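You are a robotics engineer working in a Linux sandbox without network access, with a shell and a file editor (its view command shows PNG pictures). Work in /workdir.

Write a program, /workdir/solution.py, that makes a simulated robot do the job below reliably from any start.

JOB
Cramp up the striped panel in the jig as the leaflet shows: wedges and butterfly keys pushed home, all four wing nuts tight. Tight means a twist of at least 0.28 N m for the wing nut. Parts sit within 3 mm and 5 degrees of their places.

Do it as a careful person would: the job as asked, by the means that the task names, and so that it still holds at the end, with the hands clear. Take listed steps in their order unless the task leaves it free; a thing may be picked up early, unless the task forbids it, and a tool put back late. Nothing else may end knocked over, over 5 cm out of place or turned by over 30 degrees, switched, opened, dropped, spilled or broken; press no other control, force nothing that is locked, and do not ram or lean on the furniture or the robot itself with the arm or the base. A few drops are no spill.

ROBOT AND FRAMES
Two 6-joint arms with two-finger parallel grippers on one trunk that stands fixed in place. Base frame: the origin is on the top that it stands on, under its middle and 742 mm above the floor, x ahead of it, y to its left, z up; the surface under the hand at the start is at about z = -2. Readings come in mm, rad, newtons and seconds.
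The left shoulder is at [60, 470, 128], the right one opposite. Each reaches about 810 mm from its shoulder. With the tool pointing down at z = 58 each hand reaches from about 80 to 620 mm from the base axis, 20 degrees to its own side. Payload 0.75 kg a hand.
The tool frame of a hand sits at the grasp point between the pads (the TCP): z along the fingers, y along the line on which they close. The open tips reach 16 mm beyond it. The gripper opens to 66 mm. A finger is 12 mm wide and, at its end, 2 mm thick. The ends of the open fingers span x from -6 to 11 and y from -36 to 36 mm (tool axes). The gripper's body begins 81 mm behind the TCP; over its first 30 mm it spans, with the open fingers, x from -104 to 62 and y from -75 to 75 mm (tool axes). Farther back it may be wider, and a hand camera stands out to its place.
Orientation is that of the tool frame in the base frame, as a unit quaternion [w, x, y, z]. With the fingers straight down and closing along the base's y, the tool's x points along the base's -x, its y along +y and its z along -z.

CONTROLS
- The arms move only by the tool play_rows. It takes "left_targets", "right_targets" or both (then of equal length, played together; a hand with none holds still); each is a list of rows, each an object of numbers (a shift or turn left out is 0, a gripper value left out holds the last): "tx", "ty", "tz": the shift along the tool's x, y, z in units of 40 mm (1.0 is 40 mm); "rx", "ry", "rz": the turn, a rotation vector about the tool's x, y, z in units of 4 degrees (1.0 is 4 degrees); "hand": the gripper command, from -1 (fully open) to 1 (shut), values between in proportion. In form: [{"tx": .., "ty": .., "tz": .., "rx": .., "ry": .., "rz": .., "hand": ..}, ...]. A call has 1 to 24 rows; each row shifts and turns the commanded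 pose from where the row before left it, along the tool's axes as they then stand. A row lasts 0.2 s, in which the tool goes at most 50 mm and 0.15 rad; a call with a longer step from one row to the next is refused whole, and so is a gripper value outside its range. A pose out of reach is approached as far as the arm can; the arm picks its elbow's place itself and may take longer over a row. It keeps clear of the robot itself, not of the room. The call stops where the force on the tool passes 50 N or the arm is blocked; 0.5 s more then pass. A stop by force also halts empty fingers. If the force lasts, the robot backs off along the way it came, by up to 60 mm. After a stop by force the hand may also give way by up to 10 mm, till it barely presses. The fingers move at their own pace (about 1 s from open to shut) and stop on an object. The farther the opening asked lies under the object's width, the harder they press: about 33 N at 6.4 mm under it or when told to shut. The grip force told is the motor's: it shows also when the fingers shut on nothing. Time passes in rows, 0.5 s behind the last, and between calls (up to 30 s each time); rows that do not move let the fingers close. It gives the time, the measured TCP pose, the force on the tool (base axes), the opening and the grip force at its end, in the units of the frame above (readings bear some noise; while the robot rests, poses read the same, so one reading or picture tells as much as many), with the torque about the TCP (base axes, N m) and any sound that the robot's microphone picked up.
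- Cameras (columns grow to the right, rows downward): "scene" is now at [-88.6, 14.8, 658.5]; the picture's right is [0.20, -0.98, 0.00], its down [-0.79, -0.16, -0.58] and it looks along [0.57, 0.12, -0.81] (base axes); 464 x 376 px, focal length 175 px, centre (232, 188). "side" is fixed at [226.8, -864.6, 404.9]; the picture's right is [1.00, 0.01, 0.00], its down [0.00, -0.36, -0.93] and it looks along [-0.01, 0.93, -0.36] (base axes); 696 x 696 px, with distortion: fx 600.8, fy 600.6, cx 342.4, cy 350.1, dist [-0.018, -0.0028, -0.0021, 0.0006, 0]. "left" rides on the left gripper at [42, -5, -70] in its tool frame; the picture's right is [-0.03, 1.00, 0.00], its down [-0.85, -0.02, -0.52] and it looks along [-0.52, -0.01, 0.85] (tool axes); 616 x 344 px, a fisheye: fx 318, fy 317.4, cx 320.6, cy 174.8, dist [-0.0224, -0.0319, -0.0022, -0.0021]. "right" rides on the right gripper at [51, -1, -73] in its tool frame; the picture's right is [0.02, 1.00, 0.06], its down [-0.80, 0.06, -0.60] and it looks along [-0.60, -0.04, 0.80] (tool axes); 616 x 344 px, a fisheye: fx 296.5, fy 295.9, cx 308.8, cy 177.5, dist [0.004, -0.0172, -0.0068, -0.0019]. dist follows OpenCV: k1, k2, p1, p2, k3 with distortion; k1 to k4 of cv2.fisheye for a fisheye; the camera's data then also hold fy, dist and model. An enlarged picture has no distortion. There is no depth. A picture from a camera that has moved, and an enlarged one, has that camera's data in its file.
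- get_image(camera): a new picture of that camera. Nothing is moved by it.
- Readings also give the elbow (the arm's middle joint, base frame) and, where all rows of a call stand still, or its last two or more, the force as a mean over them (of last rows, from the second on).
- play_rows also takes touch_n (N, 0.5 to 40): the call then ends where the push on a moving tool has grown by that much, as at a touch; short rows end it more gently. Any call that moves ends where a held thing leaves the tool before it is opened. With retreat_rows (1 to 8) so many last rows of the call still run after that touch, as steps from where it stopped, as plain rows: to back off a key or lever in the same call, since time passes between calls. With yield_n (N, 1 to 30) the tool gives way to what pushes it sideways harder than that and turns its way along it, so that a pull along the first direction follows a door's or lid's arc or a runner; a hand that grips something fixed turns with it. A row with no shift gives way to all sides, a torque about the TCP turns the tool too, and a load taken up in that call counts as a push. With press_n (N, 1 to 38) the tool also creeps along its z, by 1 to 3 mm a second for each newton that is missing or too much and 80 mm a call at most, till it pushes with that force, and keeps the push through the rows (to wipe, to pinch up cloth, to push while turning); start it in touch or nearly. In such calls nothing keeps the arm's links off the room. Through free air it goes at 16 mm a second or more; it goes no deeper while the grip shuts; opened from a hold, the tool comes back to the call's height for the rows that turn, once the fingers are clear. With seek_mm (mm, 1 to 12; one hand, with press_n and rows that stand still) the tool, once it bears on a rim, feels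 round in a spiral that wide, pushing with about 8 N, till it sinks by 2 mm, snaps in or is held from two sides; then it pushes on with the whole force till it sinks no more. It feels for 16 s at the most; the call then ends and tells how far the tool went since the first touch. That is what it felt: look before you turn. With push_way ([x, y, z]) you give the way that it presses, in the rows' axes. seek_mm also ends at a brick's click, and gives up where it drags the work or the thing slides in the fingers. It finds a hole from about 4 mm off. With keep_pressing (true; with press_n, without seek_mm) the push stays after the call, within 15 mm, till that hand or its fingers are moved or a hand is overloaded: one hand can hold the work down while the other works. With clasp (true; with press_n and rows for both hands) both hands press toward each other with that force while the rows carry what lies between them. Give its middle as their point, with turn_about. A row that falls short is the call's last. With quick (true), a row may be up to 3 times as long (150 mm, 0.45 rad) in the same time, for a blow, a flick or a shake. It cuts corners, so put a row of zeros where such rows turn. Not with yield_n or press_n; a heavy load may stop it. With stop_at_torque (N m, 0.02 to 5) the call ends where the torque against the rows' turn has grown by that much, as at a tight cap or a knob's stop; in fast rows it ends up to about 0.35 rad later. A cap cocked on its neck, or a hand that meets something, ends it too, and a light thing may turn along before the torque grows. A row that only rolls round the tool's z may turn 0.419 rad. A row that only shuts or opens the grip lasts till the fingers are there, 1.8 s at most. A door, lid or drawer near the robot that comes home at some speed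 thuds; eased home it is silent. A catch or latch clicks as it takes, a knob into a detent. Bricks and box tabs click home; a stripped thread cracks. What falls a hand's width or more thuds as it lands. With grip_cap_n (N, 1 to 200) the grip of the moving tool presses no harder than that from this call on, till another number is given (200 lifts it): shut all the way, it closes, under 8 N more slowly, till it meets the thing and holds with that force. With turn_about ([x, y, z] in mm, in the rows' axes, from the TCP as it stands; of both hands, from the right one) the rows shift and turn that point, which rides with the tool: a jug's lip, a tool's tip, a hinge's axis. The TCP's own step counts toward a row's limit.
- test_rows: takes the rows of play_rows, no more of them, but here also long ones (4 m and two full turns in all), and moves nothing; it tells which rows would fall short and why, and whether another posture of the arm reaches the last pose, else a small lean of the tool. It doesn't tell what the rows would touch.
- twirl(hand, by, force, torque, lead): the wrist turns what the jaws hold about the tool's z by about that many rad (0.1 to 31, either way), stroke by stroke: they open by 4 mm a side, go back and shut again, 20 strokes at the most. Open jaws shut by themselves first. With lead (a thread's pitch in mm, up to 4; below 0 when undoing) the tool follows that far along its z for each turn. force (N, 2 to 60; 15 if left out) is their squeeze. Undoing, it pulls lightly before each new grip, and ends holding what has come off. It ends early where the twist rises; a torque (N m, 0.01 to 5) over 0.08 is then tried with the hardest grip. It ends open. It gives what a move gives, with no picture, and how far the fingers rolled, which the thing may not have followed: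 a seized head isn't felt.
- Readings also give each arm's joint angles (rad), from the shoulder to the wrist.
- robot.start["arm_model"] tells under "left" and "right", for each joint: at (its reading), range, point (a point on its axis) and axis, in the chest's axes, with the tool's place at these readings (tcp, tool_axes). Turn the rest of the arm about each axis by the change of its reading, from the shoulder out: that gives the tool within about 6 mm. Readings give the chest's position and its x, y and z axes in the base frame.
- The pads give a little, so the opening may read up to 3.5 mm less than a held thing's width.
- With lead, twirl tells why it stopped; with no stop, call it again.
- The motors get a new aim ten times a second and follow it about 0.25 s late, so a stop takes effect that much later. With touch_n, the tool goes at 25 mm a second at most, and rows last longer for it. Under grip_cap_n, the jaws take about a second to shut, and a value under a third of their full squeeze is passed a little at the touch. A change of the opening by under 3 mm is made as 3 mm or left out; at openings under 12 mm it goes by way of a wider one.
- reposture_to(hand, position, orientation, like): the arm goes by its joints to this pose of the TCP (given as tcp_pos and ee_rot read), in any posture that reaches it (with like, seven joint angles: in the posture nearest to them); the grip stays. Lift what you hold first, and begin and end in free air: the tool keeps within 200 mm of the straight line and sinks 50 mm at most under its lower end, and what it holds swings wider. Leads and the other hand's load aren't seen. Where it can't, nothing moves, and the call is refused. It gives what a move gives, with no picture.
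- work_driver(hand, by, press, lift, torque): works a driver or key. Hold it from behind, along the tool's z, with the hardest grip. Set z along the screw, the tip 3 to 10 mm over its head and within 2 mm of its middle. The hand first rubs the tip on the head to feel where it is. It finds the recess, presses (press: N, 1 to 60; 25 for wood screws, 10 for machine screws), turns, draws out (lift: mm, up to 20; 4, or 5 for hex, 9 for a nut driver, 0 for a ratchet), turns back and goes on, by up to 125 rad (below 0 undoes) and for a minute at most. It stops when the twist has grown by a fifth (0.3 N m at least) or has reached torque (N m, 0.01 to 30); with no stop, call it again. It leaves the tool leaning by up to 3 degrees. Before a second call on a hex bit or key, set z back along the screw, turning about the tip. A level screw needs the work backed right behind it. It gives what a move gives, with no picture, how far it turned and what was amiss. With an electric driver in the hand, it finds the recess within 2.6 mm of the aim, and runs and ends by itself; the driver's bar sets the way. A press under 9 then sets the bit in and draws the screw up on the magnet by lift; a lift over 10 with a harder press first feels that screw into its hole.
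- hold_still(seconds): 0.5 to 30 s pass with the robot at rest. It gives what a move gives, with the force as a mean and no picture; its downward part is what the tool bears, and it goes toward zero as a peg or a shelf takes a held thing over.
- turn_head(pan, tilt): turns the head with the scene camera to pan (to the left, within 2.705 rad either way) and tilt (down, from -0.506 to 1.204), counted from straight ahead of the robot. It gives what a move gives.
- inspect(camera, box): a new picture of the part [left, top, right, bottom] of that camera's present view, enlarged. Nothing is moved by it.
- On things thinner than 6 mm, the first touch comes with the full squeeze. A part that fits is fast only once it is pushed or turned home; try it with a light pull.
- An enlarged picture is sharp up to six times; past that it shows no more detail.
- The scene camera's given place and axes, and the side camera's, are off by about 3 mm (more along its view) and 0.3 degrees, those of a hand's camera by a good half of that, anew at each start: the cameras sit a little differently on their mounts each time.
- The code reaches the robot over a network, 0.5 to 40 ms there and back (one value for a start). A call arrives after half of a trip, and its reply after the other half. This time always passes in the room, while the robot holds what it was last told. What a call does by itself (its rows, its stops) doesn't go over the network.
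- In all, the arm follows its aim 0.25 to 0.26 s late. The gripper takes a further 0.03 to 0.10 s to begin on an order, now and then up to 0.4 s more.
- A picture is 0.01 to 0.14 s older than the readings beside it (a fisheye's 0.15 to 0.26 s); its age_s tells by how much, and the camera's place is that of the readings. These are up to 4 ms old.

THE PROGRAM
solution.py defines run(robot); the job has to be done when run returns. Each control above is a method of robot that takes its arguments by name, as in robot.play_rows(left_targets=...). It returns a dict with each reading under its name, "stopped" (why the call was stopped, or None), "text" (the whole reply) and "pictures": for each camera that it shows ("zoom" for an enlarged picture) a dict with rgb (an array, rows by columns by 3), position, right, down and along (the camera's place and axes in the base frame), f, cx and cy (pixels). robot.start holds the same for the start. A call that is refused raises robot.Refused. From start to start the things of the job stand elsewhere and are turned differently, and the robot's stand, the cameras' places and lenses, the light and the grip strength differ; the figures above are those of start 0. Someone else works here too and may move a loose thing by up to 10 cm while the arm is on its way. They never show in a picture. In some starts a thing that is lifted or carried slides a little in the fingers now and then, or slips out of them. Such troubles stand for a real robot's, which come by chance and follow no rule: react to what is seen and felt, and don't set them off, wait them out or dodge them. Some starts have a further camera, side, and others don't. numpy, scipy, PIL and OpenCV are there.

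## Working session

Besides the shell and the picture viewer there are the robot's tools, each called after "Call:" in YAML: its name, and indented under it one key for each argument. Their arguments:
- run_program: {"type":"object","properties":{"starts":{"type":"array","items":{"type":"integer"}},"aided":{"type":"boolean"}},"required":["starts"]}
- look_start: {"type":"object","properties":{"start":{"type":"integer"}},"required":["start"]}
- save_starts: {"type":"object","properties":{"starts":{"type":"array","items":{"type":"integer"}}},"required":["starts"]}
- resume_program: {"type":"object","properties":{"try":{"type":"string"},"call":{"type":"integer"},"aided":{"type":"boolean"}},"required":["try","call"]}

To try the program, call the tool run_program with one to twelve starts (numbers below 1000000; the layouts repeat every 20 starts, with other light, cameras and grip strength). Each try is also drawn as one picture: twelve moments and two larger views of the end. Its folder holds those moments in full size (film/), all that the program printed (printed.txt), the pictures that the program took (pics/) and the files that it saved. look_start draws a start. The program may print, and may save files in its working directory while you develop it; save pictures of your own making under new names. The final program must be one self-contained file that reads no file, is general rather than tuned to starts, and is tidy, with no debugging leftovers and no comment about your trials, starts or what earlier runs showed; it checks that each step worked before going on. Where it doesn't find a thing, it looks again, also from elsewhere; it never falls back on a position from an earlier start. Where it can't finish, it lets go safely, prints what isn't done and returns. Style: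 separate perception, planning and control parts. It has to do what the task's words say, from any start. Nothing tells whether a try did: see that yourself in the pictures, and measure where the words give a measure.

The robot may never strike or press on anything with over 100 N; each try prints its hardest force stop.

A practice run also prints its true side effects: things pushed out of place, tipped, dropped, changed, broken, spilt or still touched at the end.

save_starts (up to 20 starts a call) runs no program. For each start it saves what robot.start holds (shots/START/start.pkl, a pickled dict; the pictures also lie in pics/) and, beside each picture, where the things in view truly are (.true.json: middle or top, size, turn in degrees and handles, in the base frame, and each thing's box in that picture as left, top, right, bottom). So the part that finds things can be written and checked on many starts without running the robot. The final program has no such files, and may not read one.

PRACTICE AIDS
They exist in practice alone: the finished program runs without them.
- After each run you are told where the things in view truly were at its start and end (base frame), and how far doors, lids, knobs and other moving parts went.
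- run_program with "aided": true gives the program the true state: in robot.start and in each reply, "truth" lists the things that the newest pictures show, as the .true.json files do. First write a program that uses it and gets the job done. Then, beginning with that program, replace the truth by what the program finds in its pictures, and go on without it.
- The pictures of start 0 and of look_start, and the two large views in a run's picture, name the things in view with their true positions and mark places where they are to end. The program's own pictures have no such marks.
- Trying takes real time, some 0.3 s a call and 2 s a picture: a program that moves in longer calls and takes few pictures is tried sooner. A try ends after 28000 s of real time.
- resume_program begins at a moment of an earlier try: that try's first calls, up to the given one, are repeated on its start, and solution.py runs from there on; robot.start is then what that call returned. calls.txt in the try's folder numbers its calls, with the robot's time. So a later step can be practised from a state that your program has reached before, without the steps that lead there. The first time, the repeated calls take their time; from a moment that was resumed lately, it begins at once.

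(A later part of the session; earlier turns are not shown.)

```bash
cd /workdir && ls && wc -l src/*.py exp/*.py tools/*.py && cat src/a_geometry.py src/b_kinematics.py
```

```text
exp
g
pics
runs
shots
solution.py
src
start0
tools
view
   208 src/a_geometry.py
    44 src/b_kinematics.py
   298 src/c_fit.py
   108 src/d_parts.py
   171 src/e_survey.py
   175 src/f_arm.py
    78 src/g_eyes.py
   189 src/h_plan.py
   114 src/i_job.py
    22 exp/base.py
    99 exp/dev.py
    51 exp/e1.py
    19 exp/e2.py
    11 exp/e3.py
    39 tools/bundle.py
     7 tools/cat.py
    33 tools/click.py
    15 tools/grid.py
    11 tools/mk.py
    14 tools/mont.py
    68 tools/shapes_dev.py
    23 tools/show.py
    12 tools/t1.py
    15 tools/t10.py
    33 tools/t11.py
    20 tools/t12.py
    17 tools/t13.py
    16 tools/t2.py
    25 tools/t3.py
    18 tools/t4.py
    35 tools/t5.py
    21 tools/t6.py
    10 tools/t7.py
     7 tools/t8.py
    16 tools/t9.py
  2042 total
import functools
import itertools
import time

import cv2
import numpy as np
from scipy import ndimage
from scipy.linalg import block_diag
from scipy.spatial import ConvexHull
from scipy.spatial.transform import Rotation

# ======================================================================================
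# GEOMETRY: poses (4 x 4, mm) and solid models
# ======================================================================================

DEG = np.pi / 180
X, Y, Z = np.eye(3)


def unit(v):
    v = np.asarray(v, float)
    return v / np.maximum(np.linalg.norm(v, axis=-1, keepdims=True), 1e-12)


def rot(vector):
    return cv2.Rodrigues(np.asarray(vector, float))[0]


def rotvec(matrix):
    return Rotation.from_matrix(matrix[:3, :3]).as_rotvec()


def pose(place=(0, 0, 0), turn=None):
    """A pose from a place and a rotation matrix or vector."""
    out = np.eye(4)
    out[:3, 3] = place
    if turn is not None:
        out[:3, :3] = turn if np.ndim(turn) == 2 else rot(turn)
    return out


def flat(x, y, z=0.0, yaw=0.0):
    return pose((x, y, z), Z * yaw)


def inv(p):
    return pose(-p[:3, :3].T @ p[:3, 3], p[:3, :3].T)


def apply(p, points):
    return np.asarray(points, float) @ p[:3, :3].T + p[:3, 3]


def shifted(p, by):
    return pose(p[:3, 3] + by, p[:3, :3])


def nudged(p, step):
    """The pose shifted and turned along its own axes."""
    return p @ pose(step[:3], step[3:6])


def difference(a, b):
    """The step with which nudged(a, step) is b."""
    d = inv(a) @ b
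    return np.r_[d[:3, 3], rotvec(d)]


def spread(at, axes, sizes):
    """The covariance of steps of one pose, from six spreads along and about the axes of another."""
    d = inv(at) @ axes
    carry = block_diag(d[:3, :3], d[:3, :3])
    carry[:3, 3:] = np.cross(d[:3, 3], d[:3, :3].T).T
    return carry @ np.diag(np.square(sizes)) @ carry.T


def swung(p, point, turn):
    """The pose turned about a point, both in its parent's axes."""
    return pose(point, turn) @ shifted(p, -np.asarray(point, float))


def yaw_of(p):
    return np.arctan2(p[1, 0], p[0, 0])


def angle(a, b):
    return np.arccos(np.clip(unit(a) @ unit(b), -1, 1))


def wrap(a, period=2 * np.pi):
    return (a + period / 2) % period - period / 2


def box(x0, x1, y0, y1, z0, z1):
    return np.array(list(itertools.product((x0, x1), (y0, y1), (z0, z1))), float)


def prism(outline, z0, z1):
    return np.array([(x, y, z) for z in (z0, z1) for x, y in outline], float)


def rectangle(x0, x1, y0, y1, z, inset=0.0):
    (x0, x1), (y0, y1) = sorted((x0, x1)), sorted((y0, y1))
    return box(x0 + inset, x1 - inset, y0 + inset, y1 - inset, z, z)[::2]


def bevelled(x0, x1, y0, y1, levels):
    """A block given by (height, inset) pairs."""
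    return np.vstack([rectangle(x0, x1, y0, y1, z, inset) for z, inset in levels])


def turned(x, y, levels, sides=24):
    """A round piece given by (height, radius) pairs."""
    a = np.arange(sides) * 2 * np.pi / sides
    grow = 2 / (1 + np.cos(np.pi / sides))
    return np.vstack([np.c_[x + r * grow * np.cos(a), y + r * grow * np.sin(a), np.full(sides, z)]
                      for z, r in levels])


class Convex:
    """The convex hull of some corners: its planes and its edges."""

    def __init__(self, corners):
        self.corners = np.asarray(corners, float)
        hull = ConvexHull(self.corners)
        _, first = np.unique(hull.equations.round(5) + 0.0, axis=0, return_index=True)
        self.planes = hull.equations[first]
        self.middle = (self.corners.min(0) + self.corners.max(0)) / 2
        self.radius = np.linalg.norm(self.corners - self.middle, axis=1).max()
        normals = hull.equations[:, :3]
        self.edges = [(*sorted(set(hull.simplices[i]) & set(hull.simplices[j])), normals[i], normals[j])
                      for i, others in enumerate(hull.neighbors) for j in others
                      if i < j and normals[i] @ normals[j] < 0.9999]

    def outside(self, points):
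        """How far the points lie outside the farthest plane; below zero inside."""
        return (points @ self.planes[:, :3].T + self.planes[:, 3]).max(-1)

    def crossing(self, origin, rays):
        """Where rays enter and leave, as shares of their lengths."""
        slope = rays @ self.planes[:, :3].T
        slope[slope == 0] = 1e-12
        at = -(self.planes[:, :3] @ origin + self.planes[:, 3]) / slope
        return np.where(slope < 0, at, 0).max(1), np.where(slope > 0, at, 1).min(1).clip(max=1)


class Shape:
    """A solid made of convex pieces with convex cut-outs, and points along its edges."""

    def __init__(self, pieces, scale=1.0, spacing=1.0):
        self.pieces = [(Convex(np.asarray(piece[0]) * scale), [Convex(np.asarray(c) * scale) for c in piece[1:]])
                       for piece in pieces]
        self.hull = Convex(np.vstack([solid.corners for solid, _ in self.pieces]))
        points, ways, faces, lengths, lines = [], [], [], [], []
        for solid, cuts in self.pieces:
            for convex in [solid] + cuts:
                for a, b, face_a, face_b in convex.edges:
                    if convex is not solid and face_a @ face_b > 0.93:
                        continue
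                    a, b = convex.corners[a], convex.corners[b]
                    count = max(1, int(round(np.linalg.norm(b - a) / spacing)))
                    points.append(a + np.outer((np.arange(count) + 0.5) / count, b - a))
                    ways += [unit(b - a)] * count
                    faces += [(face_a, face_b)] * count
                    lengths += [np.linalg.norm(b - a) / count] * count
                    lines += [len(points)] * count
        points, ways, faces = np.vstack(points), np.array(ways), np.array(faces)
        smooth = (faces[:, 0] * faces[:, 1]).sum(1) > 0.93
        keep = self._real_edges(points, ways, faces, smooth)
        self.points, self.ways, self.faces, self.smooth = points[keep], ways[keep], faces[keep], smooth[keep]
        self.lengths, self.lines = np.array(lengths)[keep], np.array(lines)[keep]

    def _real_edges(self, points, ways, faces, smooth):
        """Leaves out what lies inside the solid, in the air or within a flat face."""
        across = np.cross(ways, faces[:, 0])
        filled = sum(self.holds(points + 0.05 * (np.cos(a) * faces[:, 0] + np.sin(a) * across)).astype(int)
                     for a in (np.arange(24) + 0.5) * np.pi / 12)
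        return np.where(smooth, (filled > 0) & (filled <= 12), filled % 12 != 0)

    def holds(self, points):
        inside = np.zeros(len(points), bool)
        for solid, cuts in self.pieces:
            here = solid.outside(points) < 0
            for cut in cuts:
                here &= cut.outside(points) > 0
            inside |= here
        return inside

    def clearance(self, points):
        return np.min([solid.outside(points) for solid, _ in self.pieces], axis=0)

    def hides(self, origin, points, slack=0.5):
        """Which points the solid hides from the origin."""
        rays = points - origin
        far = np.linalg.norm(rays, axis=1)
        hidden = np.zeros(len(points), bool)
        for solid, cuts in self.pieces:
            to = solid.middle - origin
            along = np.clip(rays @ to / far, 0, far)
            near = np.flatnonzero(~hidden & (np.linalg.norm(rays * (along / far)[:, None] - to, axis=1) < solid.radius))
            if len(near):
                enter, leave = solid.crossing(origin, rays[near])
                through = leave - enter
                for cut in cuts:
                    a, b = cut.crossing(origin, rays[near])
                    through -= (np.minimum(b, leave) - np.maximum(a, enter)).clip(0)
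                hidden[near] = through * far[near] > slack
        return hidden
from a_geometry import *
class Kinematics:
    """One arm: waist, shoulder, elbow, forearm roll, wrist pitch and tool roll."""

    def __init__(self, model, chest):
        used = [0, 1, 3, 4, 5, 6]
        points, axes = np.array(model["point"])[used], np.array(model["axis"])[used]
        at = np.array(model["at"])[used]
        self.signs = np.array([axes[0, 2], 1, 1, axes[0, 2], 1, axes[0, 2]]).round()
        self.low, self.high = np.sort(np.array(model["range"])[used] * self.signs[:, None]).T
        self.shoulder = points[1] + chest
        self.upper = np.linalg.norm(points[2] - points[1])
        self.crank = np.arctan2((points[2] - points[1]) @ np.cross(axes[1], Z), (points[2] - points[1])[2]) - at[1]
        self.fore = np.linalg.norm(points[4] - points[2])
        self.hand = np.linalg.norm(model["tcp"] - points[4])

    def chain(self, joints):
        """The tool's pose, and a point and the axis of each joint."""
        waist = rot(Z * joints[0])
        elbow = self.shoulder + self.upper * waist @ rot(Y * (joints[1] + self.crank))[:, 2]
        fore = waist @ rot(Y * (joints[1] + joints[2])) @ rot(Z * joints[3])
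        wrist = elbow + self.fore * fore[:, 2]
        tool = fore @ rot(Y * joints[4]) @ rot(Z * joints[5])
        return (pose(wrist + self.hand * tool[:, 2], tool),
                np.array([self.shoulder, self.shoulder, elbow, wrist, wrist, wrist]),
                np.array([Z, waist[:, 1], waist[:, 1], fore[:, 2], fore[:, 1], tool[:, 2]]))

    def tool(self, joints):
        return self.chain(joints)[0]

    def jacobian(self, joints, point=None):
        tool, points, axes = self.chain(joints)
        return np.vstack([np.cross(axes, (tool[:3, 3] if point is None else point) - points).T, axes.T])

    def joints(self, tool):
        """The joint angles for a pose; beyond reach, those of the stretched arm."""
        wrist = tool[:3, 3] - self.hand * tool[:3, 2] - self.shoulder
        waist = np.arctan2(wrist[1], wrist[0])
        bend = np.arccos(np.clip((wrist @ wrist - self.upper ** 2 - self.fore ** 2) / (2 * self.upper * self.fore), -1, 1))
        lean = (np.arctan2(np.hypot(*wrist[:2]), wrist[2])
                - np.arctan2(self.fore * np.sin(bend), self.upper + self.fore * np.cos(bend)))
        rest = (rot(Z * waist) @ rot(Y * (lean + bend))).T @ tool[:3, :3]
        return np.array([waist, lean - self.crank, bend + self.crank, np.arctan2(rest[1, 2], rest[0, 2]),
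                         np.arccos(np.clip(rest[2, 2], -1, 1)), np.arctan2(rest[2, 1], -rest[2, 0])])
```

```bash
cd /workdir && cat src/c_fit.py src/d_parts.py
```

```text
from a_geometry import *
# ======================================================================================
# PERCEPTION: fitting solid models to the edges in pictures
# ======================================================================================


class Frame:
    """Something with a pose, which may ride on another frame."""

    def __init__(self, local=None, parent=None, shape=None):
        self.local = np.eye(4) if local is None else local
        self.parent = parent
        self.shape = shape

    @property
    def pose(self):
        return self.local if self.parent is None else self.parent.pose @ self.local

    @pose.setter
    def pose(self, value):
        self.local = value if self.parent is None else inv(self.parent.pose) @ value

    @property
    def place(self):
        return self.pose[:3, 3]

    def attach(self, parent):
        now = self.pose
        self.parent = parent
        self.pose = now

    def rides_on(self, other):
        return self is other or (self.parent is not None and self.parent.rides_on(other))


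class View:
    """A pinhole picture, its camera's frame and the edges in it."""

    BINS = 12

    def __init__(self, picture, camera, covers=()):
        self.rgb = picture["rgb"]
        self.f = float(picture["f"])
        self.centre = np.array([picture["cx"], picture["cy"]], float) - 0.5
        self.size = np.array(self.rgb.shape[1::-1])
        self.camera = camera
        self.covers = list(covers)
        self.soft = cv2.GaussianBlur(self.rgb.astype(np.float32), (0, 0), 0.9)
        self.gx = cv2.Sobel(self.soft, cv2.CV_32F, 1, 0, scale=0.125)
        self.gy = cv2.Sobel(self.soft, cv2.CV_32F, 0, 1, scale=0.125)
        slopes = np.sqrt((self.gx[::3, ::3] ** 2 + self.gy[::3, ::3] ** 2).mean(2))
        self.noise = max(0.15, float(np.percentile(slopes, 40)))
        self._distances = None

    def project(self, points):
        v = apply(inv(self.camera.pose), points)
        return self.centre + self.f * v[..., :2] / np.maximum(v[..., 2:], 1e-3)

    def shows(self, pixels, border=3):
        return ((pixels >= border) & (pixels <= self.size - 1 - border)).all(-1)

    def hidden(self, points, things):
        out = np.zeros(len(points), bool)
        for thing in list(things) + self.covers:
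            back = inv(thing.pose)
            rest = np.flatnonzero(~out)
            out[rest] = thing.shape.hides(apply(back, self.camera.place), apply(back, points[rest]))
        return out

    def colours(self, pixels):
        return sample(self.soft, pixels[None])[0]

    @property
    def distances(self):
        """For each direction of edge, the distance to the nearest such edge."""
        if self._distances is None:
            xx, yy, xy = (cv2.transform(a * b, np.full((1, 3), 1 / 3))
                          for a, b in ((self.gx, self.gx), (self.gy, self.gy), (self.gx, self.gy)))
            way = 0.5 * np.arctan2(2 * xy, xx - yy)
            level = 1.6 * self.noise + 0.004 * cv2.transform(self.soft, np.full((1, 3), 1 / 3))
            strength = 100 * np.minimum(np.sqrt(xx + yy) / level, 200)
            edges = cv2.Canny((strength * np.cos(way)).astype(np.int16), (strength * np.sin(way)).astype(np.int16),
                              120, 220, L2gradient=True)
            rows, columns = np.nonzero(edges)
            self._distances = np.empty((self.BINS,) + edges.shape, np.float16)
            for k in range(self.BINS):
                along = np.abs(wrap(way[rows, columns] - k * np.pi / self.BINS, np.pi)) < np.pi / self.BINS
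                mask = np.ones(edges.shape, np.uint8)
                mask[rows[along], columns[along]] = 0
                self._distances[k] = cv2.distanceTransform(mask, cv2.DIST_L2, 3).clip(max=999)
        return self._distances


def sample(image, pixels):
    pixels = np.asarray(pixels, np.float32)
    return cv2.remap(image, pixels[..., 0], pixels[..., 1], cv2.INTER_LINEAR, borderMode=cv2.BORDER_REPLICATE)


class Outline:
    """Points on the edges of a thing that a view should show."""

    def __init__(self, view, thing, others=(), spacing=5.0, only=None):
        self.view, self.thing = view, thing
        shape, at = thing.shape, thing.pose
        eye = apply(inv(at), view.camera.place)
        facing = np.einsum("nkj,nj->nk", shape.faces, eye - shape.points) > 0
        pixels = view.project(apply(at, shape.points))
        wanted = view.shows(pixels) & (~shape.smooth | (facing[:, 0] != facing[:, 1]))
        if only is not None:
            wanted &= only(apply(at, shape.points))
        index = np.flatnonzero(wanted)
        ahead = view.project(apply(at, shape.points[index] + shape.ways[index] * shape.lengths[index, None]))
        run = np.cumsum(np.minimum(np.linalg.norm(ahead - pixels[index], axis=1) / spacing, 1))
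        index = index[np.diff(np.floor(run), prepend=0) > 0]
        index = index[~view.hidden(apply(at, shape.points[index]), {thing, *others})]
        self.points, self.ways, self.lines = shape.points[index], shape.ways[index], shape.lines[index]
        self.update()

    def __len__(self):
        return len(self.points)

    def update(self):
        at = self.thing.pose
        self.world = apply(at, self.points)
        self.pixels = self.view.project(self.world)
        self.along = unit(self.view.project(apply(at, self.points + 0.1 * self.ways)) - self.pixels)
        self.across = self.along[:, ::-1] * (1, -1)

    def slopes(self, frames):
        """How the pixels move with a step of each of the frames."""
        camera = self.view.camera.pose
        v = apply(inv(camera), self.world)
        depth = np.maximum(v[:, 2], 1.0)
        lens = np.zeros((len(v), 2, 3))
        lens[:, 0, 0] = lens[:, 1, 1] = self.view.f / depth
        lens[:, :, 2] = -self.view.f * v[:, :2] / depth[:, None] ** 2
        out = np.zeros((len(v), 2, 6 * len(frames)))
        for k, frame in enumerate(frames):
            sign = int(self.thing.rides_on(frame)) - int(self.view.camera.rides_on(frame))
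            if sign:
                at = frame.pose
                shift = sign * lens @ (camera[:3, :3].T @ at[:3, :3])
                out[:, :, 6 * k:6 * k + 3] = shift
                out[:, :, 6 * k + 3:6 * k + 6] = np.cross(apply(inv(at), self.world)[:, None], shift)
        return out

    def match(self, reach):
        """The offset (px) of the likeliest edge across each point, and how clear it is (0 to 1)."""
        view = self.view
        steps = np.arange(-np.ceil(2.5 * reach + 1), np.ceil(2.5 * reach + 1) + 0.1, 1.0)
        line = self.pixels[:, None] + steps[:, None] * self.across[:, None]
        slope = 0
        for side in (-2, 0, 2):
            at = line + side * self.along[:, None]
            slope = slope + (sample(view.gx, at) * self.across[:, :1, None] + sample(view.gy, at) * self.across[:, 1:, None])
        slope = np.sqrt((slope ** 2).mean(2)) / 3
        before, peak, after = slope[:, :-2], slope[:, 1:-1], slope[:, 2:]
        bend = np.maximum(2 * peak - before - after, 1e-6)
        offsets = steps[1:-1] + np.clip(0.5 * (after - before) / bend, -0.5, 0.5)
        level = 2.0 * view.noise + 0.008 * view.colours(self.pixels).mean(1, keepdims=True)
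        strongest = cv2.dilate(slope.astype(np.float32), np.ones((1, 9), np.uint8))[:, 1:-1]
        clear = np.where((peak >= before) & (peak > after) & (peak > 0.5 * level) & (peak > 0.25 * strongest),
                         peak ** 2 / (peak ** 2 + level ** 2), 0)
        best = (clear * peak ** 0.3 * np.exp(-0.5 * (offsets / reach) ** 2)).argmax(1)
        rows = np.arange(len(best))
        return offsets[rows, best], clear[rows, best]

    def support(self):
        """For each point, how well an edge of the picture bears it out (0 to 1)."""
        if not len(self):
            return np.zeros(0)
        offsets, clear = self.match(1.0)
        return clear * np.exp(-0.5 * (offsets / 0.8) ** 2)


class Fit:
    """Moves frames till the things' edges lie on those of the views.

    doubts maps each frame that may move to its uncertainty: six spreads along and
    about its own axes, or their covariance.
    """

    def __init__(self, views, things, doubts, others=(), only=None, spacing=5.0):
        self.views, self.things, self.only, self.spacing = list(views), list(things), only, spacing
        self.others = {*things, *others}
        self.frames = list(doubts)
        self.start = self.state
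        self.prior = np.zeros((6 * len(doubts),) * 2)
        for k, doubt in enumerate(doubts.values()):
            doubt = np.asarray(doubt, float)
            self.prior[6 * k:6 * k + 6, 6 * k:6 * k + 6] = doubt if doubt.ndim == 2 else np.diag(doubt ** 2)
        self.prior += 1e-10 * np.eye(len(self.prior))
        self.stiffness = np.linalg.inv(self.prior)
        self.covariance = self.prior
        self.trace()

    @property
    def state(self):
        return [frame.local for frame in self.frames]

    @state.setter
    def state(self, poses):
        for frame, local in zip(self.frames, poses):
            frame.local = local

    def trace(self):
        outlines = [Outline(view, thing, self.others, self.spacing, self.only)
                    for view in self.views for thing in self.things]
        self.outlines = [outline for outline in outlines if len(outline)]

    def move(self, state, step):
        self.state = [nudged(local, step[6 * k:6 * k + 6]) for k, local in enumerate(state)]
        for outline in self.outlines:
            outline.update()

    def strain(self):
        return np.concatenate([difference(a, b) for a, b in zip(self.start, self.state)])

    def guesses(self, count, tries):
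        """Promising steps within the doubts, by an annealed random search."""
        random = np.random.default_rng(0)
        root = np.linalg.cholesky(self.prior)
        thin = max(1, sum(map(len, self.outlines)) // 250)
        parts = []
        for outline in self.outlines:
            across = outline.across[::thin]
            bins = np.round(np.arctan2(across[:, 1], across[:, 0]) / np.pi * View.BINS).astype(int) % View.BINS
            parts.append((outline.view, outline.pixels[::thin], outline.slopes(self.frames)[::thin] @ root, bins))
        slopes = np.concatenate([part[2] for part in parts])
        power, axes = np.linalg.eigh(np.einsum("nik,nil->kl", slopes, slopes) / len(slopes))
        power = np.sqrt(power.clip(1e-9))

        def scores(steps, reach):
            total = 0
            for view, pixels, slope, bins in parts:
                at = np.rint(pixels[:, :, None] + slope @ steps.T).astype(np.int32)
                far = view.distances[bins[:, None], at[:, 1].clip(0, view.size[1] - 1), at[:, 0].clip(0, view.size[0] - 1)]
                total = total + (1 / (1 + (far.astype(np.float32) / reach) ** 2)).sum(0)
            return total / len(slopes) - 0.002 * (steps ** 2).sum(1)

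        def distinct(steps, values, apart, most):
            order, kept = np.argsort(-values), []
            spots = steps @ axes * power
            while len(order) and len(kept) < most:
                kept.append(order[0])
                order = order[np.linalg.norm(spots[order] - spots[order[0]], axis=1) > apart]
            return steps[kept]

        reach = max(2.0, power.max() / 3)
        steps = 1.2 * random.standard_normal((tries, len(root)))
        while reach > 1.2:
            best = distinct(steps, scores(steps, reach), reach, tries // 40)
            jumps = random.standard_normal((len(best), 30, len(root))) * np.minimum(0.6, 0.5 * reach / power)
            jumps[:, 0] = 0
            steps = (best[:, None] + jumps @ axes.T).reshape(-1, len(root))
            reach *= 0.75
        return distinct(steps, scores(steps, 1.5), 2.0, count) @ root.T

    def refine(self, reaches):
        for reach in reaches:
            if not self.outlines:
                return
            rows, offsets, weights = [], [], []
            for outline in self.outlines:
                offset, clear = outline.match(reach)
                rows.append(np.einsum("ni,nik->nk", outline.across, outline.slopes(self.frames)))
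                offsets.append(offset)
                weights.append(clear / np.sqrt(1 + np.bincount(outline.lines)[outline.lines] / 10))
            rows, offsets, weights = np.vstack(rows), np.concatenate(offsets), np.concatenate(weights)
            strain, step = self.strain(), np.zeros(len(self.prior))
            for _ in range(4):
                weight = weights / (1 + ((offsets - rows @ step) / reach) ** 2) ** 2 / max(1.0, reach) ** 2
                self.covariance = np.linalg.inv(rows.T @ (rows * weight[:, None]) + self.stiffness)
                step = self.covariance @ (rows.T @ (weight * offsets) - self.stiffness @ strain)
            self.move(self.state, step)

    def support(self, thing=None):
        """The share of the edges that the views bear out, and the number of points."""
        values = [o.support() for o in self.outlines if thing in (None, o.thing)]
        return (float(np.concatenate(values).mean()), sum(map(len, values))) if values else (0.0, 0)

    def solve(self, guesses=4, tries=1200):
        if not self.outlines:
            return self
        first, results = self.state, []
        for step in [np.zeros(len(self.prior))] + list(self.guesses(guesses, tries) if guesses else []):
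            self.move(first, step)
            self.refine((3, 2, 1.4, 1))
            share, count = self.support()
            strain = self.strain()
            results.append((share * min(count, 300) - 0.3 * strain @ self.stiffness @ strain, self.state))
        self.state = max(results, key=lambda result: result[0])[1]
        self.trace()
        self.refine((1.5, 1, 0.8, 0.7))
        return self

    def undo(self):
        self.state = self.start
from c_fit import *
# ======================================================================================
# MODELS: the parts and their places in the jig (nominal mm; z = 0 is a thing's foot)
# ======================================================================================

RAIL_TOP, PANEL_TOP, BAR_TOP, WASHER_TOP, STUD_TOP = 34.0, 54.0, 78.0, 82.5, 90.0
FENCE, STAVE_WIDTH, POCKET_DEPTH, POCKETS = 78.1, 52.0, 10.0, (22.0, -65.0)
STUD_X, STUD_Y, SLOT_Y, WEDGE_LEAN = 106.0, 112.0, 48.0, 4 * DEG
TRAY_TOP = 10.0
TRAY_SEATS = {"wedge": [(117, y, 12) for y in (-34, 34)], "washer": [(x, y, 19) for x in (0, 58) for y in (-34, 34)]}
STAVES = ["dark stave", "light stave"]
FINGERTIP = np.array([4.0, 0.0, 15.0])


def jig_pieces():
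    pieces = [[box(-124.9, 124.9, -164.9, 164.9, 0, 12)],
              [bevelled(FENCE, 96.2, -90, 90, [(12, 0), (49, 0), (52, 3)])]]
    for s in (1, -1):
        pieces += [[box(-121.9, 121.9, s * 97.1, s * 126.9, 12, RAIL_TOP)],
                   [bevelled(-70, 70, s * 140.45, s * 158, [(12, 0), (43, 0), (46, 3)])],
                   [np.vstack([rectangle(-122, x, s * 24, s * 72, z) for x, z in ((-84, 12), (-89.45, 54))])]]
        pieces += [[bevelled(-95, -82.15, s * a, s * b, [(12, 0), (52, 0), (54, 2)])]
                   for a, b in ((24, SLOT_Y - 15.65), (SLOT_Y + 15.65, 72))]
        for t in (1, -1):
            pieces += [[turned(t * STUD_X, s * STUD_Y, [(RAIL_TOP, 3.95), (88.4, 3.95), (STUD_TOP, 2.95)], 20)],
                       [turned(t * 105, s * 148, [(11, 4), (12.2, 4)], 20)]]
    return pieces


def stave_pieces(pockets):
    cuts = [prism([(x - 6.4, s * 26), (x + 6.4, s * 26), (x + 12.4, s * 6.6), (x - 12.4, s * 6.6)], 20 - POCKET_DEPTH, 20)
            for x, s in pockets]
    return [[bevelled(-140, 140, -26, 26, [(0, 0.4), (0.4, 0), (20, 0)])] + cuts]


def key_pieces():
    return [[[(side * (half - inset), end * max(y - inset, 0), z)
              for side in (1, -1) for half, y in ((6, 0), (12, 19)) for z, inset in ((0, 1), (1.3, 0), (24, 0))]]
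            for end in (1, -1)]


def nut_pieces():
    wing = [(6, 1), (12, 3), (19, 11), (19.5, 18), (16, 22), (11, 20), (6, 11)]
    return ([[turned(0, 0, [(0, 8), (10, 8)]), turned(0, 0, [(0, 4.3), (10, 4.3)])]]
            + [[[(s * x, y, z) for x, z in wing for y in (-2, 2)]] for s in (1, -1)])


def finger_pieces(side):
    """A finger in tool axes, with the inner edge of its tip at y = 0."""
    def slab(outline):
        return [(x, side * y, z) for x, z, outer in outline for y in (0.104 * (14.2 - z), outer)]

    waist = [(-20.6, -40, 25.8), (20.2, -40, 25.8)]
    knuckle = [(x, z, 25.8) for x, z in ((27.2, -47.6), (28.7, -52.4), (27.2, -57.2), (20, -81), (-20, -81), (-25.4, -53))]
    return [[slab([(-0.5, 14.2, 1.45), (9.5, 14.2, 1.45)] + waist)], [slab(waist + knuckle)]]


def hand_pieces():
    """The gripper's body, its bracket and the hand camera, in tool axes."""
    return [[box(-38, 38, -75, 75, -125, -81)], [box(36, 66, -20, 20, -100, -60)],
            [np.vstack([rectangle(-104, 0, -32, 32, -81), rectangle(-140, 40, -32, 32, -170)])]]


def trunk_pieces(shoulders):
    """What stands still of the robot: the camera's post and the feet of the arms."""
    pieces = [[turned(0, 0, [(-10, 55), (40, 55)], 12)], [np.vstack([turned(x, 0, [(z, 35)], 12) for x, z in ((0, 0), (-200, 500))])]]
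    for x, y, z in shoulders:
        pieces += [[box(x - 105, x + 105, y - 108, y + 108, -10, 20)], [turned(x, y, [(0, 70), (85, 70), (z + 25, 45)], 12)]]
    return pieces


def leaflet_pieces(width):
    return [[[(x, y, z) for x, z in ((-8, 0), (180, 330), (300, 0)) for y in (-width / 2 - 10, width / 2 + 10)]]]


PIECES = {
    "jig": jig_pieces(),
    "tray": [[box(-140, 140, -62, 62, 0, TRAY_TOP)], [box(98, 136, -60, 60, TRAY_TOP, 36)]],
    "dark stave": stave_pieces([(x, 1) for x in POCKETS]),
    "light stave": stave_pieces([(-s * x, s) for x in POCKETS for s in (1, -1)]),
    "key": key_pieces(),
    "wedge": [[np.vstack([rectangle(-15, 15, -3.5, 3.5, 0), rectangle(-15, 15, -8.4, 8.4, 70)])]],
    "bar": [[box(-124, 124, -14, 14, 0, 24)] + [turned(x, 0, [(0, 4.8), (24, 4.8)]) for x in (-STUD_X, STUD_X)]],
    "washer": [[turned(0, 0, [(0, 12), (4.5, 12)], 36), turned(0, 0, [(0, 4.5), (4.5, 4.5)])]],
    "nut": nut_pieces(),
}


@functools.cache
def shape_of(kind, scale):
    return Shape(PIECES[kind], scale, spacing=0.5 if kind in ("key", "washer", "nut") else 1.0)


class Thing(Frame):
    """A part of the job, the jig or the tray."""

    def __init__(self, kind, scale, at=None):
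        super().__init__(at, None, shape_of(kind, scale))
        self.kind, self.scale = kind, scale
        self.size = np.ptp(self.shape.hull.corners, axis=0)

    @property
    def corners(self):
        return apply(self.pose, self.shape.hull.corners)

    @property
    def middle(self):
        return apply(self.pose, self.shape.hull.middle)
```

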